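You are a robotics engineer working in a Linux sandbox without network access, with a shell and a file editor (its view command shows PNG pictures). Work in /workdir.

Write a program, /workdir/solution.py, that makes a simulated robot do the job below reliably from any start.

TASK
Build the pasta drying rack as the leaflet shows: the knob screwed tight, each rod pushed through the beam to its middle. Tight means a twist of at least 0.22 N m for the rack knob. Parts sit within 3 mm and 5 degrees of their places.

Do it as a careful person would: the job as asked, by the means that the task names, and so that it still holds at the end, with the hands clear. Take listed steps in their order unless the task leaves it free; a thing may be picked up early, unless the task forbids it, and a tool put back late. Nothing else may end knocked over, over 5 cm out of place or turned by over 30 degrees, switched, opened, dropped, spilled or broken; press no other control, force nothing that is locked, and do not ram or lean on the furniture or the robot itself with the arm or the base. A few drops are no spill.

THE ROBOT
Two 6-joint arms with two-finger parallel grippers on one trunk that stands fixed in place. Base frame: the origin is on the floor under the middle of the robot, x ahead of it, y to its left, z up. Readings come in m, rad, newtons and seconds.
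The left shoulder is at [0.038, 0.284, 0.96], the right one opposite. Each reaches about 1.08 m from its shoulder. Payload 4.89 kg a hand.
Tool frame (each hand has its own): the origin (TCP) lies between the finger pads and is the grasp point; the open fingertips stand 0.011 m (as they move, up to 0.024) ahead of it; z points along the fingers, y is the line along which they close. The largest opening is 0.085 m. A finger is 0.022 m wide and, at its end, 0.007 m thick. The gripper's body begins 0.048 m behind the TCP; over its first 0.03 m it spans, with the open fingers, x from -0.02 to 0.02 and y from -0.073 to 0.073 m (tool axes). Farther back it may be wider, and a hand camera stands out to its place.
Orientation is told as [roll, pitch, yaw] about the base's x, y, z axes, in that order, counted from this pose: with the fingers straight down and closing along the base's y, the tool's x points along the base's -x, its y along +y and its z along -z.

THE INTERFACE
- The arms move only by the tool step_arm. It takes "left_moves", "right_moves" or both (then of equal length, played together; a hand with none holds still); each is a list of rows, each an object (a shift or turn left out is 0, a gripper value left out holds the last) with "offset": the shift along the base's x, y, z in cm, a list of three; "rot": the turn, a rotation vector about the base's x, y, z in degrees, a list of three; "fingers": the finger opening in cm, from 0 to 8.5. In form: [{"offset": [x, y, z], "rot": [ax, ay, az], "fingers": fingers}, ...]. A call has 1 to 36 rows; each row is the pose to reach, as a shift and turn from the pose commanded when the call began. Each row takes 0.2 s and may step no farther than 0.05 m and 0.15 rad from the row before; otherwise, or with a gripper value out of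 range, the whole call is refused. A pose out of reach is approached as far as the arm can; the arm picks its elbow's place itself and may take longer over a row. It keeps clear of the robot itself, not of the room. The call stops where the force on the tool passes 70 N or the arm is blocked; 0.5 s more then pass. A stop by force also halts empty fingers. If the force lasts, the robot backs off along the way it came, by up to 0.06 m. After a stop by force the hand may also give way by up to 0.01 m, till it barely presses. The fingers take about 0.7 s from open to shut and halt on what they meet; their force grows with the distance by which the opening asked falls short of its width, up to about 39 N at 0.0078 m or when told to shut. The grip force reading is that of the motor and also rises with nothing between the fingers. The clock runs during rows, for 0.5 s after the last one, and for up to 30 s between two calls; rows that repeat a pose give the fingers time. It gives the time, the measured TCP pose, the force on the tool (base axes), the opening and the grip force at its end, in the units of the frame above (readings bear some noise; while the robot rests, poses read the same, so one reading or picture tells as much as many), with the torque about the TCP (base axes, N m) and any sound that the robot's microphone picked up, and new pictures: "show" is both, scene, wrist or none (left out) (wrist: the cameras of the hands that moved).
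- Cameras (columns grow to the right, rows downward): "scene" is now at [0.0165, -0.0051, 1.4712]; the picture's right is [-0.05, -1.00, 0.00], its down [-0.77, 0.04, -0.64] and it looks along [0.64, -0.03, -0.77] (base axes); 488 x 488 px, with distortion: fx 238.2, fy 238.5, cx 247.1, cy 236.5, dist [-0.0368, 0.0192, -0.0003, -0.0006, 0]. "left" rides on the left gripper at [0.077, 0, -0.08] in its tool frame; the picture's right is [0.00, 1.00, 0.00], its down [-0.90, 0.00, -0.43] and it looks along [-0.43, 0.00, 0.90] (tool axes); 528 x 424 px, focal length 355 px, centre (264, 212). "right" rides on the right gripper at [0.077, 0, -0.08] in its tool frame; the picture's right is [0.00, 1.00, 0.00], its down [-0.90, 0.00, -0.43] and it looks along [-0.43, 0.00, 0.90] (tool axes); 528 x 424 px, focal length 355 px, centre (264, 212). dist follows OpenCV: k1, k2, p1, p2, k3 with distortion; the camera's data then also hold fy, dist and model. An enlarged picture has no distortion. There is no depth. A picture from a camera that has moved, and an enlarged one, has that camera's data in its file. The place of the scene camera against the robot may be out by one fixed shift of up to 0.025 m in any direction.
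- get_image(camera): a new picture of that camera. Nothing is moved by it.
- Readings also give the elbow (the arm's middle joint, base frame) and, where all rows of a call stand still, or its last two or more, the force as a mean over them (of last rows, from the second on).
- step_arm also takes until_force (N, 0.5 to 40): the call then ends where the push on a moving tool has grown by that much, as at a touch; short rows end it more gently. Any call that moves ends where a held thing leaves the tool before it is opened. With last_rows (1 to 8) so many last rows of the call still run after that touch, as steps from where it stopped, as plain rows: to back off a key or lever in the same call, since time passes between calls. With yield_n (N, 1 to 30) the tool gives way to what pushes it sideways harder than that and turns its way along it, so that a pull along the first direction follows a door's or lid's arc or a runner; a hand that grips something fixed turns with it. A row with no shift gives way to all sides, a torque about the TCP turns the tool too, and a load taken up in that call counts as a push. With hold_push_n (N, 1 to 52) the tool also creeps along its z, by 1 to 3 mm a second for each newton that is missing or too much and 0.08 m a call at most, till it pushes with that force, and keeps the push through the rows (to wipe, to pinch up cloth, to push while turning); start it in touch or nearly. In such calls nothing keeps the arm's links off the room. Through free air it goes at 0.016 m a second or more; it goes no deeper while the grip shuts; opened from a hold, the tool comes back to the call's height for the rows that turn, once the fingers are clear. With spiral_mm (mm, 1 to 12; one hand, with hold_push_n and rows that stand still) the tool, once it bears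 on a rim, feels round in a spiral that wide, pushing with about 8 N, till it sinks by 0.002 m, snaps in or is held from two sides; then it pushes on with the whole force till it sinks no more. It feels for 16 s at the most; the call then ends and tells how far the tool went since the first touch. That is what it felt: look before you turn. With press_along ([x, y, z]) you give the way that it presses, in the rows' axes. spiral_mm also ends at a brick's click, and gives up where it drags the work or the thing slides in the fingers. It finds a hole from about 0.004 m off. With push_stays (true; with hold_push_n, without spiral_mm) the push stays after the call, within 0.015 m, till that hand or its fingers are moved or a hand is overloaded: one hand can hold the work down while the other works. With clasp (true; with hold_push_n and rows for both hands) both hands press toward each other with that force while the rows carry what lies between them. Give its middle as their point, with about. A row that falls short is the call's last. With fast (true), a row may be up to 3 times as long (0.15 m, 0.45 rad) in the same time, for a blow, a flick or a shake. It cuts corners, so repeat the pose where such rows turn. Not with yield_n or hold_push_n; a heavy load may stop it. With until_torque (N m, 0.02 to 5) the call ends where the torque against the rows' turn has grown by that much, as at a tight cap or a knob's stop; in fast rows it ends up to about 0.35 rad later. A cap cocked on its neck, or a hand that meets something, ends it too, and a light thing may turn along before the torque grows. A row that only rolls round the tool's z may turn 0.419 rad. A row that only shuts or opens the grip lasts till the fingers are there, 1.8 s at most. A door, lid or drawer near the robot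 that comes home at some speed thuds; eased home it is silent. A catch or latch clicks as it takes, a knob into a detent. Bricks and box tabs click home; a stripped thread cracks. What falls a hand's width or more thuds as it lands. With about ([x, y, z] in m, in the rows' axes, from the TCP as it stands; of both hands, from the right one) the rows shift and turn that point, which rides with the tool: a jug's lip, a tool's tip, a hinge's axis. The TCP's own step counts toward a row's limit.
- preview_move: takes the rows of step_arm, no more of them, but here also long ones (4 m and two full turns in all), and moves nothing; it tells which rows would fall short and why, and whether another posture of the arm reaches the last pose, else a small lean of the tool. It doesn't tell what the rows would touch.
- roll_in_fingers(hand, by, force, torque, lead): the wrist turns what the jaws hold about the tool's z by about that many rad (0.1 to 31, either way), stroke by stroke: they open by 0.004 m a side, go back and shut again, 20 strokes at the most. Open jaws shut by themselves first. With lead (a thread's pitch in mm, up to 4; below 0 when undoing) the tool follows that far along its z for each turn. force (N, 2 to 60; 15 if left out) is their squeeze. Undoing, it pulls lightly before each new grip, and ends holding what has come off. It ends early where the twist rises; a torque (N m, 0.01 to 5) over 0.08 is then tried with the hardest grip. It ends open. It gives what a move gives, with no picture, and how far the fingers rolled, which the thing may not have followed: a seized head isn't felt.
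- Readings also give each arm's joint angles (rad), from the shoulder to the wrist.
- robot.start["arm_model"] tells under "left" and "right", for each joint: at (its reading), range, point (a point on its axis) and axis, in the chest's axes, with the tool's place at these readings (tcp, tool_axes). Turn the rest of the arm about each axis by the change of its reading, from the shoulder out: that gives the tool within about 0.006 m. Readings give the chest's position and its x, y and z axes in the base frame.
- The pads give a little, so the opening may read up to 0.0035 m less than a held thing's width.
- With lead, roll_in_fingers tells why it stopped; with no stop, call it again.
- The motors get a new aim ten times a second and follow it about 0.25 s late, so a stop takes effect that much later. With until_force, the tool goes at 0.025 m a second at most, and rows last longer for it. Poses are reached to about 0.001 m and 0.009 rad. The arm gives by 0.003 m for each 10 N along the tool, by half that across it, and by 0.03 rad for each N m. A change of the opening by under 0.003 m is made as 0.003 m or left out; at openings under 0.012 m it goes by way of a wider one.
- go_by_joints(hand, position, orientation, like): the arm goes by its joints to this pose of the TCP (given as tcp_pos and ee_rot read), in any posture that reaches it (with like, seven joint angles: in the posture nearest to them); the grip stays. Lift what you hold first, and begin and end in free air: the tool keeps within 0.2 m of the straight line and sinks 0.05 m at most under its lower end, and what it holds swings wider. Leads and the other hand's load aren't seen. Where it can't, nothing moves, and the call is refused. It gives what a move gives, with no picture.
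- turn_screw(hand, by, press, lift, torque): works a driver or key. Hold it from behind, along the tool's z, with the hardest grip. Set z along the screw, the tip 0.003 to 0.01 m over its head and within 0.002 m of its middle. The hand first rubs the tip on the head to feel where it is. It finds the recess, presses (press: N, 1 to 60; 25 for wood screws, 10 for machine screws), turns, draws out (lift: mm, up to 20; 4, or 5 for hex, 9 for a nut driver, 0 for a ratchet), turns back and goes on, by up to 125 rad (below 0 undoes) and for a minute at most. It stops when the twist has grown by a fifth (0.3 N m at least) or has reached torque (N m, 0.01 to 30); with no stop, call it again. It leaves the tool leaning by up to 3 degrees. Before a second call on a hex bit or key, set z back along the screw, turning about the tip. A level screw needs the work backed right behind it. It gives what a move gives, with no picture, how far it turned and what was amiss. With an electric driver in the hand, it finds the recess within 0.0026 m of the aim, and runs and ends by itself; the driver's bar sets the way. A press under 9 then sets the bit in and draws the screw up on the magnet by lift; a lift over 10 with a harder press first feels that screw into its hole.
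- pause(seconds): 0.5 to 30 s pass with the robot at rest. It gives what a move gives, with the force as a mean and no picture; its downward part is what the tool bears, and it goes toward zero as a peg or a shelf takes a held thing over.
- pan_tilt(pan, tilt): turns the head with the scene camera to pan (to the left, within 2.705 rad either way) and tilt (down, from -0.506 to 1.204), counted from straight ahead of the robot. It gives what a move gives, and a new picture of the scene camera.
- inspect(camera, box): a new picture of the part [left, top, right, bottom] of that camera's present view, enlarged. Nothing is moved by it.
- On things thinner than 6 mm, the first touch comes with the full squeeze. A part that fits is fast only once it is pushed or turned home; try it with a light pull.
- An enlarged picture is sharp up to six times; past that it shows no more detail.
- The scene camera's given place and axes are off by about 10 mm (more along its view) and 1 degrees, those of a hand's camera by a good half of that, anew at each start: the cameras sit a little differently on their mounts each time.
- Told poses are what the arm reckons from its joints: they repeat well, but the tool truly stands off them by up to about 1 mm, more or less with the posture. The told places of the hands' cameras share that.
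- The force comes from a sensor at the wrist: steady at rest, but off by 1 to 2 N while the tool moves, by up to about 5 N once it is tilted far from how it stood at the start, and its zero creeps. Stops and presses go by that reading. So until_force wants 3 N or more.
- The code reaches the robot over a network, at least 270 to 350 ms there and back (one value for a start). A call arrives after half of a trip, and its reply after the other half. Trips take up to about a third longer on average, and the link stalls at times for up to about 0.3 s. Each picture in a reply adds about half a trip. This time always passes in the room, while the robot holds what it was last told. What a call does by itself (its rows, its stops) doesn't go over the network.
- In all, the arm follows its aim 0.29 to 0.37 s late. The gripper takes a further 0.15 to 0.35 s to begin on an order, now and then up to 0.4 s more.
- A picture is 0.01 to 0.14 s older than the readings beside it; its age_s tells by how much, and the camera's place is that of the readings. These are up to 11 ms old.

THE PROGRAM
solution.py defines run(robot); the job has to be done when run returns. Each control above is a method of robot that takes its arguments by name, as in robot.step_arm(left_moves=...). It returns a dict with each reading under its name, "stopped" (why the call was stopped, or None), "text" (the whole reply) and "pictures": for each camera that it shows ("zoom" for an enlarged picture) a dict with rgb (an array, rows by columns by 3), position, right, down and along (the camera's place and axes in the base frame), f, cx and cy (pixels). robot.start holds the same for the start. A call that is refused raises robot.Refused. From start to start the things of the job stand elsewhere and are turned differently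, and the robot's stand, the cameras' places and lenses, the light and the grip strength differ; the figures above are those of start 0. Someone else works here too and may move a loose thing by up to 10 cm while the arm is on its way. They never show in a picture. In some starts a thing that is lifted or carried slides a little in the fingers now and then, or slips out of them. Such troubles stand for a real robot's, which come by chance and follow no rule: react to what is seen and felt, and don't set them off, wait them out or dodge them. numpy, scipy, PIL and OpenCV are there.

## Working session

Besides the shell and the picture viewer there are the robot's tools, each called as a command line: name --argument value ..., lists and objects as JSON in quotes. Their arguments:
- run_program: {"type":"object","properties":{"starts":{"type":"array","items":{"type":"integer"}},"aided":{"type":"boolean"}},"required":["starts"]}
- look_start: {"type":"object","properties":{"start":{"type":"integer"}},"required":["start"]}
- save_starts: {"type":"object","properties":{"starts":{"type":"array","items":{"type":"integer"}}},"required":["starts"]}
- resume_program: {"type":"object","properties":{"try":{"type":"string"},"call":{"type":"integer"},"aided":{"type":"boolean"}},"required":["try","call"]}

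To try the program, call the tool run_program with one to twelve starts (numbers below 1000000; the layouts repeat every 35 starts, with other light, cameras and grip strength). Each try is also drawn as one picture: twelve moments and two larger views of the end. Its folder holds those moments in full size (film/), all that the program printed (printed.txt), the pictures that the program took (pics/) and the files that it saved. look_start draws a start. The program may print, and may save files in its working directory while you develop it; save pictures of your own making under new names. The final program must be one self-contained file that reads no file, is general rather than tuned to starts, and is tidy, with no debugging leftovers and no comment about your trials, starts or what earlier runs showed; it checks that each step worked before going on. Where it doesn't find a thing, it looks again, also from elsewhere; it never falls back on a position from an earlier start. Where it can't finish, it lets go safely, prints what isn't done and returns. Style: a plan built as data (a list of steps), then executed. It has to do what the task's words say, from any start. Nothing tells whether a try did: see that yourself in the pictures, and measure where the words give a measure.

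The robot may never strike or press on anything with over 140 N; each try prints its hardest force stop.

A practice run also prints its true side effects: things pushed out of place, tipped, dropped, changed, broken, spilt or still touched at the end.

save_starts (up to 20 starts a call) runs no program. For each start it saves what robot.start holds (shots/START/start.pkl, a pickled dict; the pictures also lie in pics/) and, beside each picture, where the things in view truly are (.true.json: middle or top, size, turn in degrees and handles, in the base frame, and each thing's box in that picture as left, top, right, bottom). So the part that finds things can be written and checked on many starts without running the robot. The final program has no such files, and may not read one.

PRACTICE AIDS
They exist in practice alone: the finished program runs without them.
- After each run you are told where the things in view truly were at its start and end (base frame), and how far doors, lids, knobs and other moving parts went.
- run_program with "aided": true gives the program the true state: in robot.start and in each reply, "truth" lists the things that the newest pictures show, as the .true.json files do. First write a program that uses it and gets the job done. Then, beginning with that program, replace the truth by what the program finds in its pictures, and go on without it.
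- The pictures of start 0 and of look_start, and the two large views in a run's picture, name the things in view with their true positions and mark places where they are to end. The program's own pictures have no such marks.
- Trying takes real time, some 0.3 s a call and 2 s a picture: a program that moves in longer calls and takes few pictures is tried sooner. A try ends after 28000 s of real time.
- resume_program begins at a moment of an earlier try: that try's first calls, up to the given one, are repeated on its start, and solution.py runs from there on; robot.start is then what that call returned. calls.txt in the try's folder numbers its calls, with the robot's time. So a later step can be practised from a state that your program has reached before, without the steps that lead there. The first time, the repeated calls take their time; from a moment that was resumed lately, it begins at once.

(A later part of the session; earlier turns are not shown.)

```bash
cd /workdir && cat dev/c_parts.py dev/d_arm.py
```

```text
# ---------------------------------------------------------------- the parts
# Base, beam, spacer and knob count from the middle of their underside, the post from the middle of its foot
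# (x toward the stud), a rod from its middle (x along it).

PLATE_HALF, PLATE_TOP, BOSS_HALF, BOSS_TOP, SOCKET_HALF, SOCKET_FLOOR = 0.095, 0.020, 0.032, 0.036, 0.0124, 0.006
POST_HALF, POST_TOP, STUD_TOP, STUD_RADIUS = 0.012, 0.235, 0.277, 0.003
BEAM_HALF, BEAM_SIDE, BEAM_TOP, NOTCH_HALF, NOTCH_DEPTH = 0.14, 0.013, 0.030, 0.0123, 0.006
HOLES, HOLE_HEIGHT, HOLE_RADIUS, BORE_RADIUS = (0.04, -0.04, 0.08, -0.08, 0.12, -0.12), 0.017, 0.00535, 0.0035
SPACER_RADIUS, SPACER_TOP = 0.0125, 0.008
KNOB_RADIUS, KNOB_TOP, KNOB_FLAT, KNOB_BAND, KNOB_NECK = 0.017, 0.027, 0.013, (0.010, 0.023), 0.012
ROD_RADIUS, ROD_HALF, BAND_HALF, ROD_CHAMFER, ROD_FLAT = 0.005, 0.1201, 0.013, 0.0025, 0.0034
RAIL, RAIL_HALF, RAIL_TOP, BOARD, BOARD_TOP = (0.062, 0.078), 0.125, 0.017, (0.105, 0.121), 0.006


def base_outline(eye):
    return np.vstack([square(PLATE_HALF, PLATE_TOP, 0.005), square(BOSS_HALF, BOSS_TOP, 0.003),
                      square(SOCKET_HALF, BOSS_TOP, 0.0015)])


def post_outline(eye):
    body = box_edges((0, -POST_HALF, -POST_HALF), (POST_TOP, POST_HALF, POST_HALF), eye, 0.002)
    stud = flanks((POST_TOP + 0.002) * X, (STUD_TOP - 0.002) * X, STUD_RADIUS, eye, 0.0007)
    core = block((0.001, -0.011, -0.011), (POST_TOP - 0.001, 0.011, 0.011))
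    return np.vstack([body, stud[~hidden(stud[:, :3], eye, [core])]])


def beam_outline(eye):
    edges = box_edges((-BEAM_HALF, -BEAM_SIDE, 0), (BEAM_HALF, BEAM_SIDE, BEAM_TOP), eye, 0.003)
    out = [edges[(np.abs(edges[:, 0]) > NOTCH_HALF + 0.001) | (edges[:, 2] > NOTCH_DEPTH)]]
    if eye[2] - BEAM_TOP > 0.2 * norm(eye):
        out.append(circle((0, 0, BEAM_TOP), BORE_RADIUS, count=20))
    side = np.sign(eye[1]) * BEAM_SIDE
    for x in HOLES:
        if abs(eye[1]) - BEAM_SIDE > 0.3 * norm(eye - x * X):
            out.append(circle((x, side, HOLE_HEIGHT), HOLE_RADIUS, X, Z, 28))
    return np.vstack(out)


def spacer_outline(eye):
    return np.vstack([circle((0, 0, SPACER_TOP), SPACER_RADIUS, count=48), circle((0, 0, SPACER_TOP), BORE_RADIUS),
                      facing_arc(circle((0, 0, 0), SPACER_RADIUS, count=32), np.zeros(3), eye, 0.3)])


def knob_outline(eye):
    low, high = KNOB_BAND
    shoulder = circle((0, 0, high), KNOB_RADIUS, count=56)
    sight = eye - shoulder[:, :3]
    slope = shoulder[:, :3] * (1, 1, 0) / KNOB_RADIUS + Z
    out = [circle((0, 0, KNOB_TOP), KNOB_FLAT, count=32), shoulder[np.sum(slope * sight, 1) > 0],
           facing_arc(circle((0, 0, low), KNOB_RADIUS, count=48), low * Z, eye, 0.2)]
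    if norm(eye[:2]) > 0.4 * norm(eye):
        out.append(flanks(low * Z, high * Z, KNOB_RADIUS, eye, 0.001))
    return np.vstack(out)


def rod_outline(eye):
    end = ROD_HALF - ROD_CHAMFER
    out = [flanks(-end * X, end * X, ROD_RADIUS, eye, 0.004)]
    ring = circle((0, 0, 0), 1, Y, Z, 40)[:, :3]
    upper = ring @ eye - ROD_RADIUS > 0.4 * norm(eye[1:])
    for side in (1, -1):
        band, rim, flat = (circle(side * x * X, radius, Y, Z, 40)
                           for x, radius in ((BAND_HALF, ROD_RADIUS), (end, ROD_RADIUS), (ROD_HALF, ROD_FLAT)))
        sight = eye - flat[:, :3]
        chamfer = np.sum((ring * ROD_CHAMFER + side * (ROD_RADIUS - ROD_FLAT) * X) * sight, 1) > 0
        out += [band[upper], rim[upper & ~chamfer], flat[chamfer | (side * sight[:, 0] > 0.1 * norm(sight[0]))]]
    return np.vstack(out)


def rest_outline(eye):
    out = [line((side * x, -RAIL_HALF, RAIL_TOP), (side * x, RAIL_HALF, RAIL_TOP), 0.005) for side in (1, -1) for x in RAIL]
    for side in (1, -1):
        out.append(line((-RAIL[0], side * BOARD[1], BOARD_TOP), (RAIL[0], side * BOARD[1], BOARD_TOP), 0.005))
        out += [line((s * RAIL[0], side * RAIL_HALF, RAIL_TOP), (s * RAIL[1], side * RAIL_HALF, RAIL_TOP)) for s in (1, -1)]
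    return np.vstack(out)


def upright_block(half_x, half_y, bottom, top):
    return block((-half_x, -half_y, bottom), (half_x, half_y, top))


def lying_block(half, start, end):
    return block((start, -half, -half), (end, half, half))


@dataclass(eq=False)
class Kind:
    name: str
    outline: object
    blocks: list
    width: float    # between the fingers
    level: float    # of its own frame over the table
    period: float   # the degrees after which it looks the same; 0 if it is round


BASE = Kind("base", base_outline, [upright_block(PLATE_HALF, PLATE_HALF, 0, PLATE_TOP),
                                   upright_block(BOSS_HALF, BOSS_HALF, PLATE_TOP, BOSS_TOP)], 2 * BOSS_HALF, 0, 90)
POST = Kind("post", post_outline, [lying_block(POST_HALF, 0, POST_TOP), lying_block(STUD_RADIUS, POST_TOP, STUD_TOP)],
            2 * POST_HALF, POST_HALF, 360)
BEAM = Kind("beam", beam_outline, [upright_block(BEAM_HALF, BEAM_SIDE, 0, BEAM_TOP)], 2 * BEAM_SIDE, 0, 180)
SPACER = Kind("spacer ring", spacer_outline, [upright_block(0.012, 0.012, 0, SPACER_TOP)], 2 * SPACER_RADIUS, 0, 0)
KNOB = Kind("knob", knob_outline, [upright_block(0.016, 0.016, 0, KNOB_TOP)], 2 * KNOB_RADIUS, 0, 0)
ROD = Kind("rod", rod_outline, [lying_block(ROD_RADIUS, -ROD_HALF, ROD_HALF)], 2 * ROD_RADIUS, ROD_RADIUS, 180)
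REST = Kind("rod rest", rest_outline,
            [block((side * RAIL[0], -RAIL_HALF, 0), (side * RAIL[1], RAIL_HALF, RAIL_TOP)) for side in (1, -1)]
            + [block((-RAIL[0], side * BOARD[0], 0), (RAIL[0], side * BOARD[1], BOARD_TOP)) for side in (1, -1)], 0, 0, 180)


# ---------------------------------------------------------------- the gripper

OPEN = 0.085
PAD_HALF, PAD_LENGTH, PAD_THICK, PAD_CORNER, PAD_RUBBER = 0.011, 0.0376, 0.00667, 0.0048, 0.00157
NOMINAL_MOUNT = shift(0.077, 0, -0.0795) @ turn(Y, -25.45) @ turn(Z, 90)


def fingertip(opening):
    """How far the fingertips stand ahead of the TCP; they swing on an arc as they close."""
    return np.sqrt(0.05643 ** 2 - (opening / 2 - 0.00595) ** 2) - 0.0316


def pad_outline(opening):
    def outline(eye):
        out = []
        tip = fingertip(opening)
        corner = np.array([PAD_HALF - PAD_CORNER, 0, tip - PAD_CORNER])
        for side in (1, -1):
            def at(x, outward, back):
                return x, side * (opening / 2 + 0.00013 + outward), tip - back

            crest = flanks(corner + Y * side * (opening / 2 + 0.001), corner + Y * side * (opening / 2 + 0.0065),
                           PAD_CORNER, eye, 0.0004)
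            out += [crest[crest[:, 2] > corner[2]],
                    line(at(-PAD_HALF, 0, 0.006), at(-PAD_HALF, 0, 0.036), 0.001),
                    line(at(-0.006, 0, 0), at(0.006, 0, 0), 0.001),
                    line(at(-PAD_HALF, 0, PAD_LENGTH), at(-PAD_HALF, 0.0024, PAD_LENGTH), 0.0005),
                    line(at(PAD_HALF, 0.002, PAD_LENGTH), at(PAD_HALF, PAD_THICK, PAD_LENGTH), 0.0004),
                    line(at(PAD_HALF, PAD_THICK, 0.005), at(PAD_HALF, PAD_THICK, 0.036), 0.001),
                    line(at(PAD_HALF, PAD_RUBBER, 0.005), at(PAD_HALF, PAD_RUBBER, 0.036), 0.001)]
        return np.vstack(out)
    return outline


def finger_screens(opening):
    """Blocks that cover the fingers in a picture."""
    tip, inner = fingertip(opening), opening / 2 - 0.0006
    return [block((-x, side * inner, back), (x, side * (inner + thick), front)) for side in (1, -1)
            for x, thick, back, front in ((0.0118, 0.0085, -0.03, tip + 0.0008), (0.009, 0.018, -0.04, tip - 0.005),
                                          (0.021, 0.04, -0.07, tip - 0.036))]


def hand_balls(opening):
    """Centres and radii of balls that fill the hand, in the tool frame."""
    tip, half = fingertip(opening), opening / 2
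    balls = [(0, 0, -0.075, 0.027), (0, 0, -0.11, 0.042), (0, 0, -0.15, 0.042), (0, 0, -0.19, 0.046),
             (0, 0, -0.242, 0.062), (0.077, 0, -0.09, 0.03), (0.045, 0, -0.11, 0.025)]
    for side in (1, -1):
        balls += [(x, side * (half + 0.0035), tip - back, 0.0035) for x in (-0.007, 0, 0.007) for back in (0.004, 0.01)]
        balls += [(x, side * (half + 0.007), tip - 0.021, 0.007) for x in (-0.005, 0.005)]
        balls += [(0, side * (half + 0.011), tip - 0.04, 0.013), (0, side * (half / 2 + 0.032), -0.062, 0.021)]
    return np.array(balls)


def carried(frames, balls):
    """The balls at each of these poses."""
    centres = np.einsum("...ij,bj->...bi", frames[..., :3, :3], balls[:, :3]) + frames[..., None, :3, 3]
    return np.concatenate([centres, np.broadcast_to(balls[:, 3:], centres.shape[:-1] + (1,))], -1)


def clearance(balls, blocks):
    """The least distance between any of the balls and any of the blocks."""
    least = np.full(balls.shape[:-2], np.inf)
    for frame, half in blocks:
        out = np.abs((balls[..., :3] - frame[:3, 3]) @ frame[:3, :3]) - half
        apart = norm(np.maximum(out, 0), axis=-1) + np.minimum(out.max(-1), 0) - balls[..., 3]
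        least = np.minimum(least, apart.min(-1))
    return least


def fill(blocks, spacing=0.015):
    """Points (balls of no size) over the faces of the blocks."""
    out = []
    for frame, half in blocks:
        grid = np.stack(np.meshgrid(*[np.linspace(-h, h, 2 + int(2 * h / spacing)) for h in half]), -1).reshape(-1, 3)
        out.append(apply(frame, grid))
    return np.pad(np.vstack(out), ((0, 0), (0, 1)))


def sweep(view, outline, frame, candidates, blur):
    """Of the candidate moves of a pose, the one that brings its outline nearest to edges in the view."""
    points, _, normals = visible_outline(view, outline, frame)
    if not len(points):
        return frame
    image = np.log(20 + cv2.GaussianBlur(view.rgb, (0, 0), 1.2))
    dx, dy = (cv2.Sobel(image, cv2.CV_32F, *way) / 8 for way in ((1, 0), (0, 1)))
    angles = np.arange(8) * np.pi / 8
    maps = np.stack([cv2.GaussianBlur(np.minimum(norm(dx * float(np.cos(a)) + dy * float(np.sin(a)), axis=2), 0.1),
                                      (0, 0), blur) for a in angles])
    which = np.round(np.arctan2(normals[:, 1], normals[:, 0]) / np.pi * 8).astype(int) % 8
    local = inv(view.camera) @ frame @ candidates
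    moved = np.einsum("cij,pj->cpi", local[:, :3, :3], points) + local[:, None, :3, 3]
    pixels = np.round(view.centre + view.f * moved[..., :2] / np.maximum(moved[..., 2:], 1e-3)).astype(int)
    inside = view.holds(pixels, 0)
    pixels *= inside[..., None]
    return frame @ candidates[np.argmax(np.sum(maps[which, pixels[..., 1], pixels[..., 0]] * inside, 1))]


def lattice(*ranges):
    """Poses on a grid: for each of x, y, z (m) and the turns about them (degrees) a half range and a step."""
    ranges = list(ranges) + [None] * (6 - len(ranges))
    axes = [np.zeros(1) if r is None else np.arange(-round(r[0] / r[1]), round(r[0] / r[1]) + 1) * r[1] for r in ranges]
    grid = np.stack(np.meshgrid(*axes), -1).reshape(-1, 6)
    out = np.tile(np.eye(4), (len(grid), 1, 1))
    out[:, :3, 3], out[:, :3, :3] = grid[:, :3], Rotation.from_rotvec(np.radians(grid[:, 3:])).as_matrix()
    return out


def track(outline, views, guess, freedom, reach, moves, carriers=None):
    """Like fit, but where the outline isn't clearly at the guess, it is also sought at these moves of it."""
    fitted = fit(outline, views, guess, freedom, reach, carriers)
    if min(fitted.support, fitted.weakest) > CLEAR:
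        return fitted
    carrier = carriers[0] if carriers else np.eye(4)
    blur = np.clip(0.0007 * pixels_per_metre(views[0], outline, carrier @ guess), 1.5, 10)
    start = inv(carrier) @ sweep(views[0], outline, carrier @ guess, moves, blur)
    return max(fitted, fit(outline, views, start, freedom, reach, carriers), key=lambda f: f.support + f.weakest)


def find_mount(shots):
    """The camera's pose on the hand, from pictures of the empty fingers: (picture, opening) pairs."""
    views = [View(picture, NOMINAL_MOUNT) for picture, _ in shots]
    outlines = [pad_outline(opening) for _, opening in shots]
    tool = sweep(views[0], lambda eye: outlines[0](eye)[::2], np.eye(4), lattice(*[(0.024, 0.0015)] * 3), 2.0)
    fitted = fit(outlines[0], views[:1], tool, (0.01, 0.01, 0.01, 1, 1, 1), 0.002)
    fitted = fit(outlines, views, fitted.pose, (0.01, 0.01, 0.01, 1, 1, 1), 0.0007)
    return inv(fitted.pose) @ NOMINAL_MOUNT, fitted.support


# ---------------------------------------------------------------- the arms

def spun(vectors, axis, angles):
    """Vectors turned about an axis, each by its angle."""
    cos, sin = np.cos(angles)[..., None], np.sin(angles)[..., None]
    return vectors * cos + np.cross(axis, vectors) * sin + axis * (vectors @ axis)[..., None] * (1 - cos)


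def angle_about(axis, a, b):
    return np.arctan2(np.cross(a, b) @ axis, np.sum(a * b, -1) - (a @ axis) * (b @ axis))


class Arm:
    """The joints of one arm: from angles to poses, and back in the posture in which it starts."""

    def __init__(self, model, chest):
        self.joints = [k for k, axis in enumerate(model["axis"]) if norm(axis) > 0.5]
        self.zero, limits, points, axes = (np.array(model[key])[self.joints] for key in ("at", "range", "point", "axis"))
        self.low, self.high = (limits + (0.04, -0.04)).T
        self.low[2], self.low[4], self.high[4] = 0.17, 0.27, np.pi - 0.27
        self.points, self.axes = points + chest, axes / norm(axes, axis=1)[:, None]
        self.tool = pose(model["tcp"] + np.array(chest), np.array(model["tool_axes"]).T)
        p, a = self.points, self.axes
        self.wrist = p[5] + (p[4] - p[5]) @ a[5] * a[5]
        links = [(2, p[2], p[3], 8), (3, p[3], p[4] + 0.1 * (p[4] - p[3]), 3), (4, p[4], self.wrist, 3)]
        self.links = [(k, np.pad(np.linspace(start, end, count), ((0, 0), (0, 1)), constant_values=0.058))
                      for k, start, end, count in links]

    def follow(self, angles):
        """The tool's poses at these rows of joint angles, and balls that fill the forearm and the wrist."""
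        frames = [np.eye(4)]
        for point, axis, change in zip(self.points, self.axes, (angles - self.zero).T):
            joint = np.tile(np.eye(4), (len(angles), 1, 1))
            joint[:, :3, :3] = Rotation.from_rotvec(change[:, None] * axis).as_matrix()
            joint[:, :3, 3] = point - joint[:, :3, :3] @ point
            frames.append(frames[-1] @ joint)
        return frames[-1] @ self.tool, np.concatenate([carried(frames[k + 1], balls) for k, balls in self.links], 1)

    def solve(self, tools):
        """Joint angles for each of the tool's poses, and whether the arm reaches it."""
        p, a = self.points, self.axes
        up, across = a[0], a[1]
        change = np.asarray(tools) @ inv(self.tool)
        wrist = change[:, :3, :3] @ self.wrist + change[:, :3, 3] - p[0]
        aside = across @ (self.wrist - p[0]) / norm(np.cross(wrist, up), axis=1)
        side = np.sign(angle_about(up, self.wrist - p[0], across))
        first = angle_about(up, across, wrist) + side * np.arccos(np.clip(aside, -1, 1))
        wrist, last_axis, mark = (spun(v, up, -first) for v in (wrist, change[:, :3, :3] @ a[5], change[:, :3, :3] @ a[4]))
        pitch = angle_about(across, a[4], np.cross(across, last_axis) * np.sign(np.cross(across, a[5]) @ a[4]))
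        span = wrist + p[0] - spun(self.wrist - p[3], across, pitch) - p[1]
        upper, fore, span = (v - (v @ across)[..., None] * across for v in (p[2] - p[1], p[3] - p[2], span))
        cos = (np.sum(span ** 2, 1) - upper @ upper - fore @ fore) / (2 * norm(upper) * norm(fore))
        bend = angle_about(across, upper, fore)
        third = np.sign(bend) * np.arccos(np.clip(cos, -1, 1)) - bend
        second = angle_about(across, upper + spun(fore, across, third), span)
        fifth = angle_about(a[4], a[5], spun(last_axis, across, -pitch))
        sixth = angle_about(a[5], a[4], spun(spun(mark, across, -pitch), a[4], -fifth))
        turns = [first, second, third * (a[2] @ across), (pitch - second - third) * (a[3] @ across), fifth, sixth]
        angles = self.low + (self.zero + np.stack(turns, 1) - self.low) % (2 * np.pi)
        return angles, np.all(angles <= self.high, 1) & (np.abs(cos) < 1)


def find_route(start, goal, free):
    """Joint angles from start to goal, by way of places in between where the straight way isn't free."""
    if free(start, goal):
        return [start, goal]
    chance = np.random.default_rng(0)
    trees = [[start]], [[goal]]
    for attempt in range(500):
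        spread = (0.1 + attempt / 400) * np.array([0.6, 0.8, 1.2, 1.2, 0.6, 0.8])
        via = start + chance.uniform(-0.1, 1.1) * (goal - start) + chance.normal(size=6) * spread
        if not free(via, via):
            continue
        links = []
        for tree in trees:
            nearest = sorted(tree, key=lambda way: norm(way[-1] - via) + 0.2 * len(way))[:4]
            links.append(next((way + [via] for way in nearest if free(way[-1], via)), None))
        if all(links):
            way, short = links[0] + links[1][-2::-1], [0]
            while short[-1] < len(way) - 1:
                short.append(next(k for k in range(len(way) - 1, short[-1], -1)
                                  if k == short[-1] + 1 or free(way[short[-1]], way[k])))
            return [way[k] for k in short]
        for tree, link in zip(trees, links):
            if link:
                tree.append(link)
    return None
```

```bash
cd /workdir && cat dev/e_hand.py dev/f_find.py
```

```text
class Trouble(Exception):
    """Something didn't go as it should."""


@dataclass(eq=False)
class Thing:
    kind: Kind
    pose: np.ndarray

    def blocks(self, grow=0.0):
        return placed(self.pose, self.kind.blocks, grow)


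def camera_pose(picture):
    axes = np.array([picture["right"], picture["down"], picture["along"]]).T
    return pose(picture["position"], Rotation.from_matrix(axes).as_matrix())


def steps_between(a, b, step):
    distance, angle = gap(a, b)
    count = int(max(distance / step, angle / min(6.0, 300 * step))) + 1
    return [between(a, b, (k + 1) / count) for k in range(count)]


class Hand:
    """One arm with its gripper and camera. Its poses count as the camera's told place has them."""

    def __init__(self, robot, readings, side):
        self.robot, self.readings, self.side = robot, readings, side
        self.arm = Arm(readings["arm_model"][side], readings["chest position"])
        self.lens, self.mount, self.offset, self.aim = None, NOMINAL_MOUNT, np.eye(4), self.told
        self.held = None      # the kind of thing in the fingers
        self.grip = None      # its pose in the tool's frame
        self.home = None      # the place that it was taken from
        self.way_out = None   # the pose to draw back to from close work

    def call(self, control, **arguments):
        reply = getattr(self.robot, control)(**arguments)
        self.readings.update(reply)
        return reply

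    def read(self, name):
        return np.array(self.readings[f"{self.side}_{name}"])

    @property
    def told(self):
        return pose(self.read("tcp_pos"), Rotation.from_euler("xyz", self.read("ee_rot")).as_matrix()) @ DOWN

    @property
    def tool(self):
        return self.told @ self.offset

    @property
    def target(self):
        return self.aim @ self.offset

    @property
    def opening(self):
        return float(np.clip(self.read("opening"), 0, OPEN))

    @property
    def angles(self):
        return self.read("joint angles")[self.arm.joints]

    def load(self, tool, grow=0.0):
        """The blocks of the held thing, with the tool at this pose."""
        return placed(tool @ self.grip, self.held.blocks, grow) if self.held else []

    def blocks(self):
        """Blocks round this arm, for the other one to keep away from."""
        (tool,), (balls,) = self.arm.follow(self.angles[None])
        hand = [block((-0.045, -0.045, -0.25), (0.1, 0.045, -0.07)), block((-0.02, -0.075, -0.08), (0.02, 0.075, 0.024))]
        return [Block(pose(ball[:3]), np.full(3, 0.055)) for ball in balls] + placed(tool, hand) + self.load(tool)

    def room(self, angles, opening, blocks, load=()):
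        """How far the arm, the hand and its load keep from the blocks at each row of joint angles."""
        tools, arm = self.arm.follow(angles)
        hand = carried(tools, np.vstack([hand_balls(opening), *load]))
        apart = norm(hand[:, 5:, None, :3] - arm[:, None, :8, :3], axis=-1) - hand[:, 5:, None, 3]
        return np.minimum(clearance(np.concatenate([arm, hand], 1), blocks), apart.min((1, 2)) - 0.04)

    def effort(self, tools, opening, blocks, margin=0.002):
        """How awkward each of these poses is for the arm; endless where it lacks the reach or the room."""
        angles, _ = self.arm.solve(tools)
        slack = np.minimum(angles - self.arm.low, self.arm.high - angles).min(1)
        good = slack > 0.15
        if good.any():
            good[good] = self.room(angles[good], opening, blocks) > margin
        return np.where(good, 0.3 * np.abs(angles[:, 5]) + 2 * np.maximum(0.5 - slack, 0), np.inf)

    def play(self, tools, opening=None, **options):
        """Takes the tool through these poses, a row each. Returns why it stopped short, if it did."""
        for first in range(0, len(tools), 26):
            way = [tool @ inv(self.offset) for tool in tools[first:first + 26]]
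            rows = [{"offset": (100 * (to[:3, 3] - self.aim[:3, 3])).tolist(),
                     "rot": np.degrees(rotvec(to @ inv(self.aim))).tolist()} for to in way]
            if opening is not None:
                rows[0]["fingers"] = 100 * opening
            stopped = self.call("step_arm", **{f"{self.side}_moves": rows}, **options)["stopped"]
            if stopped:
                fine = [p for a, b in zip([self.aim] + way, way) for p in steps_between(a, b, 0.0002)]
                self.aim = min(fine, key=lambda p: norm(p[:3, 3] - self.read("tcp_pos")))
            else:
                self.aim = way[-1]
            distance, angle = gap(self.aim, self.told)
            if distance > 0.012 or angle > 4:
                self.aim, stopped = self.told, stopped or "fell short"
            self.check_load()
            if stopped:
                return stopped
        return None

    def straight(self, goal, step=0.02, rest=0, **options):
        return self.play(steps_between(self.target, goal, step) + [goal] * rest, **options)

    def glide(self, goal, step=0.02, rest=0, opening=None):
        """Goes straight to a pose through free air."""
        stopped = self.straight(goal, step, rest, opening=opening)
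        if stopped:
            raise Trouble(f"the {self.side} hand was stopped: {stopped}")

    def travel(self, goal, blocks, opening=None):
        """Goes to a pose by a way that keeps clear of the blocks."""
        (end,), (reached,) = self.arm.solve([goal])
        if not reached:
            raise Trouble(f"the {self.side} arm doesn't reach there")
        load = fill(self.load(np.eye(4)), 0.025) if self.held else ()
        widest = max(self.opening, opening or 0)
        start = self.angles
        least = self.room(np.array([start, end]), widest, blocks, load) - 0.002
        if least[1] < -0.005:
            raise Trouble(f"there is no room for the {self.side} hand")

        def spaced(a, b):
            return np.linspace(a, b, 2 + int(norm(b - a) / 0.02))

        def free(a, b):
            angles = spaced(a, b)
            needed = np.minimum(least[0] + 0.05 * norm(angles - start, axis=1), least[1] + 0.05 * norm(angles - end, axis=1))
            return (np.all((angles >= np.minimum(self.arm.low, start)) & (angles <= np.maximum(self.arm.high, start)))
                    and np.all(self.room(angles, widest, blocks, load) > np.minimum(needed, 0.03)))

        way = find_route(start, end, free)
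        if way is None:
            raise Trouble(f"the {self.side} arm finds no way")
        rows = []
        for a, b in zip(way, way[1:]):
            tools = self.arm.follow(spaced(a, b))[0]
            spans = np.array([gap(p, q) for p, q in zip(tools, tools[1:])]) / (0.035, 6.0)
            count = int(spans.max() * len(spans)) + 1
            rows += [*self.arm.follow(np.linspace(a, b, count + 1)[1:])[0], tools[-1]]
        self.way_out = None
        stopped = self.play(rows[:-2] + [goal] * 3, opening)
        self.aim = self.told
        if stopped:
            raise Trouble(f"the {self.side} arm was stopped on its way: {stopped}")

    def settle(self, goal, point=(0, 0, 0), tolerance=0.0003):
        """Corrects the aim till the tool stands at the goal; most of all this point of its frame."""
        self.glide(goal, rest=2)
        for _ in range(3):
            miss = apply(goal, point) - apply(self.tool, point)
            if norm(miss) < tolerance:
                break
            self.aim = pose(-0.8 * miss) @ self.aim
            self.play([goal] * 3)

    def set_fingers(self, opening):
        self.call("step_arm", **{f"{self.side}_moves": [{"fingers": 100 * opening}]})

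    def check_load(self):
        if self.held and self.opening < self.held.width - 0.006:
            name, self.held = self.held.name, None
            raise Trouble(f"the {name} slipped out of the fingers")

    def let_go(self, opening):
        """Opens the fingers and draws them back."""
        self.held, self.way_out = None, self.target @ shift(z=-0.06)
        self.set_fingers(opening)
        self.glide(self.way_out)

    def steady_force(self):
        self.call("pause", seconds=0.5)
        return self.read("mean force")

    def picture(self, box=None):
        if box is None:
            return self.call("get_image", camera=self.side)["pictures"][self.side]
        return self.call("inspect", camera=self.side, box=[int(b) for b in box])["pictures"]["zoom"]

    def calibrate(self):
        """Finds how the camera sits on the hand, from pictures of the empty fingers."""
        shots = []
        for opening, close_up in ((0.06, False), (0.04, True), (0.025, True), (OPEN, False)):
            self.call("step_arm", **{f"{self.side}_moves": [{"fingers": 100 * opening}] * 7})
            if not shots:
                self.lens = self.picture()
            height, width = self.lens["rgb"].shape[:2]
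            box = (width / 4, height / 2, 3 * width / 4, height) if close_up else None
            shots.append((self.picture(box) if shots else self.lens, self.opening))
        self.mount, support = find_mount(shots)
        return support > PLAUSIBLE

    def look(self, blocks=None):
        """A view from the hand's camera; if blocks are given, enlarged to just hold them."""
        box = None
        if blocks:
            whole = View(self.lens, self.tool @ self.mount)
            pixels = np.clip(whole.pixels(fill(blocks, 0.05)[:, :3]), 0, whole.size)
            share = np.clip(np.max((pixels.max(0) - pixels.min(0) + 12) / whole.size), 0.2, 1)
            corner = np.clip((pixels.max(0) + pixels.min(0) - share * whole.size) / 2, 0, (1 - share) * whole.size)
            box = np.r_[corner, corner + share * whole.size] if share < 0.9 else None
        picture = self.picture(box)
        tool = camera_pose(picture) @ inv(NOMINAL_MOUNT)
        self.offset = inv(self.told) @ tool
        return View(picture, tool @ self.mount, tool, placed(tool, finger_screens(self.opening)))

    def regard(self, *views):
        """Measures how the held thing sits in the fingers."""
        views = views or [self.look(self.load(self.tool, 0.006))]
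        slides = lattice((0.015, 0.0015), None, (0.015, 0.0015), None, (21, 1.5))
        fitted = track(moved(self.held.outline, self.grip), views, np.eye(4), (0.002, 0.0003, 0.002, 0.3, 2, 0.3), 0.002,
                       slides, [view.tool for view in views])
        if fitted.support > PLAUSIBLE:
            self.grip = fitted.pose @ self.grip
        return fitted.support > PLAUSIBLE


# ---------------------------------------------------------------- finding things on the table

CELL = 0.003
GRID = np.stack(np.meshgrid(np.arange(0.45, 1.16, CELL), np.arange(-0.75, 0.75, CELL), indexing="ij"), -1)


def corners(blocks):
    return fill(blocks, 1.0)[:, :3]


def plan_view(views, height):
    """How green each cell of the table's plan is at this height, most of all in the nearest view; NaN if unseen."""
    points = np.dstack([GRID, np.full(GRID.shape[:2], height)])
    total, weights = np.zeros((2, *GRID.shape[:2]))
    for view in views:
        red, green, blue = np.moveaxis(view.smooth, -1, 0)
        image = np.clip((green - np.maximum(red, blue)) / (green + red + 10), -0.01, 0.06)
        for screen in view.screens:
            box = corners([screen])
            if apply(inv(view.camera), box)[:, 2].min() > 0.005:
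                cv2.fillConvexPoly(image, cv2.convexHull(np.round(view.pixels(box)).astype(np.int32)), np.nan)
        seen = cv2.remap(image, view.pixels(points).astype(np.float32), None, cv2.INTER_LINEAR, borderValue=np.nan)
        weight = np.isfinite(seen) * norm(points - view.camera[:3, 3], axis=2) ** -12
        total, weights = total + weight * np.nan_to_num(seen), weights + weight
    return (total / np.where(weights > 0, weights, np.nan)).astype(np.float32)


def table_edges(views, top):
    """The lines (normal and offset) that bound the green table top."""
    green = plan_view(views, top)
    patches = cv2.connectedComponents(cv2.erode((green > 0.015).astype(np.uint8), np.ones((3, 3))))[1]
    sure = np.bincount(patches[green > 0.04], minlength=patches.max() + 1)
    sure[0] = 0
    return ConvexHull(GRID[(sure > 0.15 * sure.max())[patches]]).equations


def stencil(kind, yaw):
    """Weights that answer to the thing's footprint with bare table all round it."""
    half = int(norm(corners(kind.blocks)[:, :2], axis=1).max() / CELL) + 6
    cells = np.stack(np.meshgrid(*[CELL * np.arange(-half, half + 1)] * 2, indexing="ij"), -1) @ turn(Z, yaw)[:2, :2]
    if kind.period:
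        out = np.min([np.max(np.abs(cells - b.frame[:2, 3]) - b.half[:2], -1) for b in kind.blocks], 0)
    else:
        out = norm(cells, axis=-1) - kind.width / 2
    inside, around = np.clip(0.5 - out / CELL, 0, 1), np.clip(2 - np.abs(out - 0.009) / CELL, 0, 1)
    return (inside / inside.sum() - around / around.sum()).astype(np.float32) / 2


def likely_places(kind, views, level, edges, count):
    """The poses at which the plan view looks most like the thing, and how much."""
    height = level + kind.blocks[0].frame[2, 3] + 0.7 * kind.blocks[0].half[2]
    solid = np.nan_to_num(1 - 2 * np.clip(plan_view(views, height) / 0.05, 0, 1))
    on_table = np.max(GRID @ edges[:, :2].T + edges[:, 2], -1) < -0.015
    solid *= on_table
    yaws = np.arange(0, kind.period or 1, 2.5 if kind is ROD else 4)
    answers = np.stack([cv2.filter2D(solid, -1, stencil(kind, yaw), borderType=cv2.BORDER_CONSTANT) for yaw in yaws])
    best = answers.max(0) * on_table
    for _ in range(count):
        cell = np.unravel_index(best.argmax(), best.shape)
        at = pose((*GRID[cell], level)) @ turn(Z, yaws[answers[:, cell[0], cell[1]].argmax()])
        yield at, best[cell]
        local = (GRID - GRID[cell]) @ at[:2, :2]
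        best[np.all(np.abs(local) < np.maximum(0.7 * kind.blocks[0].half[:2], 0.015), -1)] = 0


def find(kind, views, top, edges, known, count):
    """Up to so many things of this kind that the views show beside the known ones."""
    screens = [b for thing in known if not (kind is ROD and thing.kind is REST) for b in thing.blocks(0.005)]
    views = [view.behind(screens) for view in views]
    freedom = (0.01, 0.01, 0.01 if kind in (BASE, ROD) else 0, 0, 0, 3 if kind.period else 0)
    ends = [np.eye(4)] + [shift(x=POST_TOP) @ turn(Z, 180)] * (kind is POST)
    level = top + (ROD_RADIUS + RAIL_TOP) / 2 if kind is ROD else top + kind.level
    candidates = []
    for at, likeness in likely_places(kind, views, level, edges, count + 3):
        view = max(views, key=lambda v: len(visible_outline(v, kind.outline, at)[0]) ** 2 / norm((v.camera - at)[:3, 3]))
        fitted = max((fit(kind.outline, [view], at @ end, freedom, 0.007) for end in ends),
                     key=lambda f: (f.support - 0.5) * f.count)
        if likeness > 0.4 and fitted.support > PLAUSIBLE:
            candidates.append((likeness * fitted.support, Thing(kind, fitted.pose)))
    found = []
    for _, thing in sorted(candidates, key=lambda entry: -entry[0]):
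        frame, half = thing.blocks()[0]
        axis = carried(frame, np.linspace(-1, 1, 21)[:, None] * (half[0], 0, 0, 0))
        if np.mean(clearance(axis[:, None], [b for other in known + found for b in other.blocks()]) < 0.003) < 0.4:
            found.append(thing)
    return found[:count]
```

```bash
cd /workdir && cat dev/g_bench.py
```

```text
# ---------------------------------------------------------------- the rack, and how its parts are held

@dataclass(eq=False)
class Seat:
    """A part's place in the rack. The rack's frame lies on top of the post, x along the beam."""
    kind: Kind
    pose: np.ndarray
    side: str = "left"   # the hand that brings the part
    entry: float = 0.0   # how far over its place the part meets the socket or the stud
    hover: float = 0.0   # how far over that it is aimed
    rest: float = 0.0    # how far over its place it comes to rest

    def blocks(self, rack, grow=0.0):
        return placed(rack @ self.pose, self.kind.blocks, grow)


STUD, DECK = STUD_TOP - POST_TOP, BEAM_TOP - NOTCH_DEPTH
BASE_SEAT = Seat(BASE, shift(z=-POST_TOP - SOCKET_FLOOR))
POST_SEAT = Seat(POST, shift(z=-POST_TOP) @ turn(Y, -90), entry=BOSS_TOP - SOCKET_FLOOR, hover=0.012)
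BEAM_SEAT = Seat(BEAM, shift(z=-NOTCH_DEPTH), entry=STUD + NOTCH_DEPTH, hover=0.008)
SPACER_SEAT = Seat(SPACER, shift(z=DECK) @ turn(Z, 30), entry=STUD - DECK, hover=0.015)
KNOB_SEAT = Seat(KNOB, shift(z=DECK + SPACER_TOP) @ turn(Z, 30), entry=STUD - DECK - SPACER_TOP, hover=0.015, rest=0.007)
ROD_SEATS = [Seat(ROD, shift(x, 0, HOLE_HEIGHT - NOTCH_DEPTH) @ turn(Z, 90), "right") for x in HOLES]
SEATS = [BASE_SEAT, POST_SEAT, BEAM_SEAT, SPACER_SEAT, KNOB_SEAT, *ROD_SEATS]

HOVER, LIFT, SIDE_STEP = 0.08, 0.06, 0.05
ROD_WAY = [(-0.04, 0.11), (-0.16, 0.06), (-0.16, -0.009), (-0.143, -0.009)]   # along and over the hole's axis


def rack_outline(seats):
    """The edges near the top of the post, with these parts in their seats."""
    def crown_outline(eye):
        out = []
        for seat in seats:
            edges = moved(seat.kind.outline, seat.pose)(eye)
            others = [b for other in seats if other is not seat for b in other.blocks(np.eye(4), -0.0002)]
            out.append(edges[(edges[:, 2] > -0.03) & ~hidden(edges[:, :3], eye, others)])
        return np.vstack(out)
    return crown_outline


def stations(seat, rack, tool):
    """The poses that the tool, at this pose on the part, passes on its way into the seat and out again."""
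    home = rack @ seat.pose @ tool
    if seat.kind is ROD:
        way = [rack @ seat.pose @ shift(x, 0, z) @ tool for x, z in ROD_WAY]
    else:
        way = [shift(z=seat.entry + seat.hover) @ home @ shift(y=side * SIDE_STEP) for side in (1, -1)]
    return np.array(way + [home, home @ shift(z=-LIFT)])


Grasp = namedtuple("Grasp", "tool opening cost")


def grasps(kind, point, fingers, leans, yaws=(0,)):
    """Poses of the tool in a part's frame. fingers: how low their tips reach and their opening, from roomy to tight."""
    out = []
    for (rank, (floor, opening)), lean, yaw in product(enumerate(fingers), leans, yaws):
        tool = hand_pose(point, yaw, lean)
        balls = carried(tool, hand_balls(kind.width))
        tool = tool @ shift(z=(np.min(balls[:, 2] - balls[:, 3]) - floor) / -tool[2, 2])
        out.append(Grasp(tool, opening, 2 * rank + abs(lean) / 25))
    return out


LEANS = (0, -15, -28, 15, 30, 45)
ROLLS = {ROD: range(-40, 41, 10), POST: (0, 25, -25), BEAM: (0, 18, -18, 28, -28)}
FINGERS = {BASE: [(0.0225, OPEN)], POST: [(-0.009, 0.045), (-0.003, 0.033)], BEAM: [(0.008, 0.045), (0.013, 0.034)],
           SPACER: [(0.001, 0.04), (0.001, 0.033)], KNOB: [(0.006, 0.05), (0.009, 0.042)],
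           ROD: [(-0.0092, 0.028), (-0.0065, 0.022), (-0.004, 0.02)]}
TO_CARRY = {BASE: grasps(BASE, 0.028 * Z, FINGERS[BASE], LEANS[:-1]),
            POST: grasps(POST, 0.12 * X, FINGERS[POST], LEANS, (0, 180)),
            BEAM: grasps(BEAM, 0.02 * Z, FINGERS[BEAM], LEANS),
            SPACER: grasps(SPACER, 0.004 * Z, FINGERS[SPACER], LEANS),
            KNOB: grasps(KNOB, 0.016 * Z, FINGERS[KNOB], LEANS),
            ROD: grasps(ROD, 0 * X, FINGERS[ROD][-1:], LEANS)}
TO_BUILD = {POST: grasps(POST, 0.08 * X, FINGERS[POST][:1], (45,)),
            BEAM: grasps(BEAM, 0.02 * Z, FINGERS[BEAM], (0, -10)),
            SPACER: grasps(SPACER, 0.004 * Z, FINGERS[SPACER], (0, -15)),
            KNOB: grasps(KNOB, 0.016 * Z, FINGERS[KNOB], (0,)),
            ROD: grasps(ROD, -0.042 * X, FINGERS[ROD], (-25,))}


def spins(kind):
    """The turns under which a lying part can be taken, and what speaks against each.

    A long part that lies far off is taken with the hand leaning sideways; a square one then tips up as the fingers shut.
    """
    middle, half = kind.blocks[0]
    turns, costs = [], []
    for yaw, roll in product(np.arange(0, 360, kind.period or 15), ROLLS.get(kind, [0])):
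        tipped = np.abs(turn(X, roll)[2, :3]) @ half - half[2] if kind is not ROD else 0
        turns.append(shift(z=tipped) @ turn(Z, yaw) @ middle @ turn(X, roll) @ inv(middle))
        costs.append(abs(roll) / (25 if kind is ROD else 5))
    return np.array(turns), np.array(costs)


# ---------------------------------------------------------------- the work place

PARKS = {"left": hand_pose((0.5, 0.55, 1.1)), "right": hand_pose((0.5, -0.55, 1.1))}
FIRST_GUESS_OF_TOP = 0.74
FAR = 1.02   # nothing is put down beyond this, where the leaflet and other things stand


class Bench:
    """The two hands, and what is known of the table and the things on it."""

    def __init__(self, robot):
        readings = dict(robot.start)
        self.hands = {side: Hand(robot, readings, side) for side in PARKS}
        self.top, self.edges, self.back = FIRST_GUESS_OF_TOP, None, FAR + 0.04
        self.loose, self.built, self.rack = [], [], None

    def lying(self, kind):
        return [thing for thing in self.loose if thing.kind is kind]

    def place(self, seat):
        return self.rack @ seat.pose

    def furniture(self):
        return [block((0.5, -1.2, 0.6), (1.5, 1.2, self.top - 0.004)), block((self.back, -1.2, 0.6), (1.5, 1.2, 1.3)),
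                block((0.6, 0.7, 0.6), (1.5, 1.2, 1.0)), block((0.6, -0.8, 0.6), (1.5, -1.2, 1.0))]

    def blocks(self, without=None, grow=0.0):
        """The blocks of all loose and built parts but this one."""
        return ([b for thing in self.loose if thing is not without for b in thing.blocks(grow)]
                + [b for seat in self.built if seat is not without for b in seat.blocks(self.rack, grow)])

    def surroundings(self, thing, seats, berth=0.015):
        """What the hand has to keep clear of at a loose thing, with the rack built as far as these seats."""
        gone = {seat.kind for seat in seats if seat not in self.built} - {ROD}
        others = [b for other in self.loose if other is not thing and other.kind not in gone for b in other.blocks()]
        return self.furniture() + others + [b for seat in seats for b in seat.blocks(self.rack, berth * (seat.kind is not BASE))]

    def go(self, side, tool, opening=None, unknown=0.0):
        """Brings a hand to a pose, with the other one parked; over unknown things of this height on the table."""
        (other,) = PARKS.keys() - {side}
        self.park(other)
        self.travel(side, tool, opening, unknown)
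        return self.hands[side]

    def travel(self, side, tool, opening=None, unknown=0.0):
        (other,) = PARKS.keys() - {side}
        cover = [block((0.5, -1.2, 0.6), (1.5, 1.2, self.top + unknown))]
        self.hands[side].travel(tool, self.furniture() + cover + self.blocks() + self.hands[other].blocks(), opening)

    def park(self, side):
        if gap(self.hands[side].tool, PARKS[side])[0] > 0.02:
            self.travel(side, PARKS[side], OPEN)

    def inside(self, points):
        """How far each set of points keeps within the table's edges."""
        return -np.max(points[..., :2] @ self.edges[:, :2].T + self.edges[:, 2], (-1, -2))

    def take_stock(self, views):
        """Finds the base and all loose things in the views. Returns the names of those that are missing."""
        first = self.edges is None
        self.edges = table_edges(views, self.top)
        upper = [Thing(seat.kind, self.place(seat)) for seat in self.built[1:]]
        self.loose, missing = [], []
        for kind in (BASE, REST, BEAM, POST, ROD, KNOB, SPACER):
            wanted = 1 if kind in (BASE, REST) else sum(seat.kind is kind for seat in SEATS if seat not in self.built)
            found = find(kind, views, self.top, self.edges, upper + self.loose, wanted) if wanted else []
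            if first and kind is BASE and found:
                self.top = found[0].pose[2, 3]
            for thing in found:
                levels = (ROD_RADIUS, RAIL_TOP) if kind is ROD else (kind.level,)
                thing.pose[2, 3] = min(self.top + np.array(levels), key=lambda z: abs(z - thing.pose[2, 3]))
                self.back = max(self.back, corners(thing.blocks())[:, 0].max() + 0.03)
            self.loose += found
            missing += [kind.name] * (len(found) < wanted and kind is not REST)
        if self.built:
            for base in self.lying(BASE):
                self.loose.remove(base)
                distance, angle = gap(self.rack_on(base.pose), self.rack)
                if distance > 0.006 or angle > 3:
                    self.rack = self.rack_on(base.pose)
        return missing

    def rack_on(self, base):
        """The rack's frame over a base at this pose, turned as nearly as can be like the present one."""
        return min(base @ spins(BASE)[0] @ inv(BASE_SEAT.pose), key=lambda rack: gap(rack, self.rack)[1])


# ---------------------------------------------------------------- planning

Pick = namedtuple("Pick", "cost side thing spin grasp goal")


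def efforts(hand, places, grasp, blocks):
    """For each of a part's poses: how awkward it is to take the part or to leave it there."""
    tools = places @ grasp.tool
    out = hand.effort(tools, grasp.opening, blocks)
    for further, opening in ((tools @ shift(z=-HOVER), OPEN), (shift(z=LIFT) @ tools, grasp.opening)):
        good = np.isfinite(out)
        if good.any():
            out[good] = np.maximum(out[good], hand.effort(further[good], opening, blocks))
    return out


def plan_take(bench, side, thing, grasp, blocks):
    turns, costs = spins(thing.kind)
    costs = costs + grasp.cost + efforts(bench.hands[side], thing.pose @ turns, grasp, blocks)
    return Pick(costs.min(), side, thing, turns[costs.argmin()], grasp, None)


def cheapest(picks):
    return min((pick for pick in picks if np.isfinite(pick.cost)), key=lambda pick: pick.cost, default=None)


def before(seat):
    return SEATS[:SEATS.index(seat)]


def grasps_into(bench, seat, rack):
    """The grasps with which the seat's hand gets its part into a rack that stands there."""
    blocks = bench.furniture() + [b for other in before(seat) for b in other.blocks(rack, -0.003)]
    return [grasp for grasp in TO_BUILD[seat.kind]
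            if np.isfinite(bench.hands[seat.side].effort(stations(seat, rack, grasp.tool), grasp.opening, blocks, 0)).all()]


def plan_fetch(bench, seat):
    """The best way to take a part for this seat from where it lies, or None."""
    usable = grasps_into(bench, seat, bench.rack)
    return cheapest(plan_take(bench, seat.side, thing, grasp, bench.surroundings(thing, before(seat)))
                    for thing in bench.lying(seat.kind) for grasp in usable)


def free_spots(bench, kind, without, near):
    """Poses at which such a thing lies clear of all else and of the rack's site, and what speaks against each."""
    middle = kind.blocks[0].frame[0, 3] * X
    grid = lattice((0.21, 0.03), (0.6, 0.03), None, None, None, (180, 15 if kind.period else 30))
    spots = shift(0.8, 0, bench.top + kind.level) @ grid @ pose(-middle)
    ends = carried(spots, fill(kind.blocks, 1.0))
    inside = np.where(ends[..., 0].max(1) < FAR, bench.inside(ends), 0)
    spots, inside = spots[inside > 0.025], inside[inside > 0.025]
    site = BASE_SEAT.blocks(bench.rack) if kind is not BASE else []
    apart = clearance(carried(spots, fill(kind.blocks, 0.03)), bench.blocks(without) + site)
    away = norm((spots @ pose(middle))[:, :2, 3] - near[:2], axis=1)
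    costs = 40 * np.maximum(0.06 - apart, 0) + 30 * np.maximum(0.06 - inside, 0) + 5 * away
    return spots[apart > 0.03], costs[apart > 0.03]


def plan_put(hand, grasp, goals, costs, blocks):
    """The cost of the best of these goals for a thing that is held so, and that goal."""
    order = np.argsort(costs)[:np.count_nonzero(np.isfinite(costs))]
    if not len(order):
        return np.inf, None
    order = np.unique(order[(np.linspace(0, 1, 300) ** 2 * (len(order) - 1)).round().astype(int)])
    costs = costs[order] + efforts(hand, goals[order], grasp, blocks)
    return costs.min(), goals[order][costs.argmin()]


def plan_carry(bench, thing, goals, costs):
    """The best way to bring a thing to one of the goals, or None."""
    blocks = bench.surroundings(thing, bench.built)
    takes = [plan_take(bench, side, thing, grasp, blocks) for side in bench.hands for grasp in TO_CARRY[thing.kind]]
    best = None
    for take in sorted(takes, key=lambda pick: pick.cost):
        if np.isfinite(take.cost) and (best is None or take.cost + costs.min() < best.cost):
            cost, goal = plan_put(bench.hands[take.side], take.grasp, goals, costs, blocks)
            best = cheapest([take._replace(cost=take.cost + cost, goal=goal), *filter(None, [best])])
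    return best


def plan_handy(bench, thing):
    """A way to lay a part where its hand can take it for the rack; failing that, toward the middle of the table."""
    seat = next(seat for seat in SEATS if seat.kind is thing.kind and seat not in bench.built)
    spots, costs = free_spots(bench, thing.kind, thing, thing.blocks()[0].frame[:3, 3])
    for grasp in grasps_into(bench, seat, bench.rack)[:1] if len(spots) else []:
        handy = costs + efforts(bench.hands[seat.side], spots, grasp, bench.surroundings(thing, before(seat), 0.05))
        pick = plan_carry(bench, thing, spots, handy)
        if pick:
            return pick
    spots, costs = free_spots(bench, thing.kind, thing, bench.rack[:3, 3])
    costs[norm((spots - thing.pose)[:, :3, 3], axis=1) < 0.05] = np.inf
    return plan_carry(bench, thing, spots, costs) if len(spots) else None


def plan_rehouse(bench, thing):
    """A way to make a part handy or, where the fingers don't get at it, to move one of its neighbours."""
    neighbours = [other for other in bench.loose if other is not thing and other.kind not in (BASE, REST)
                  and clearance(fill(other.blocks()), thing.blocks()) < 0.03]
    return next(filter(None, (plan_handy(bench, part) for part in [thing] + neighbours)), None)
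```

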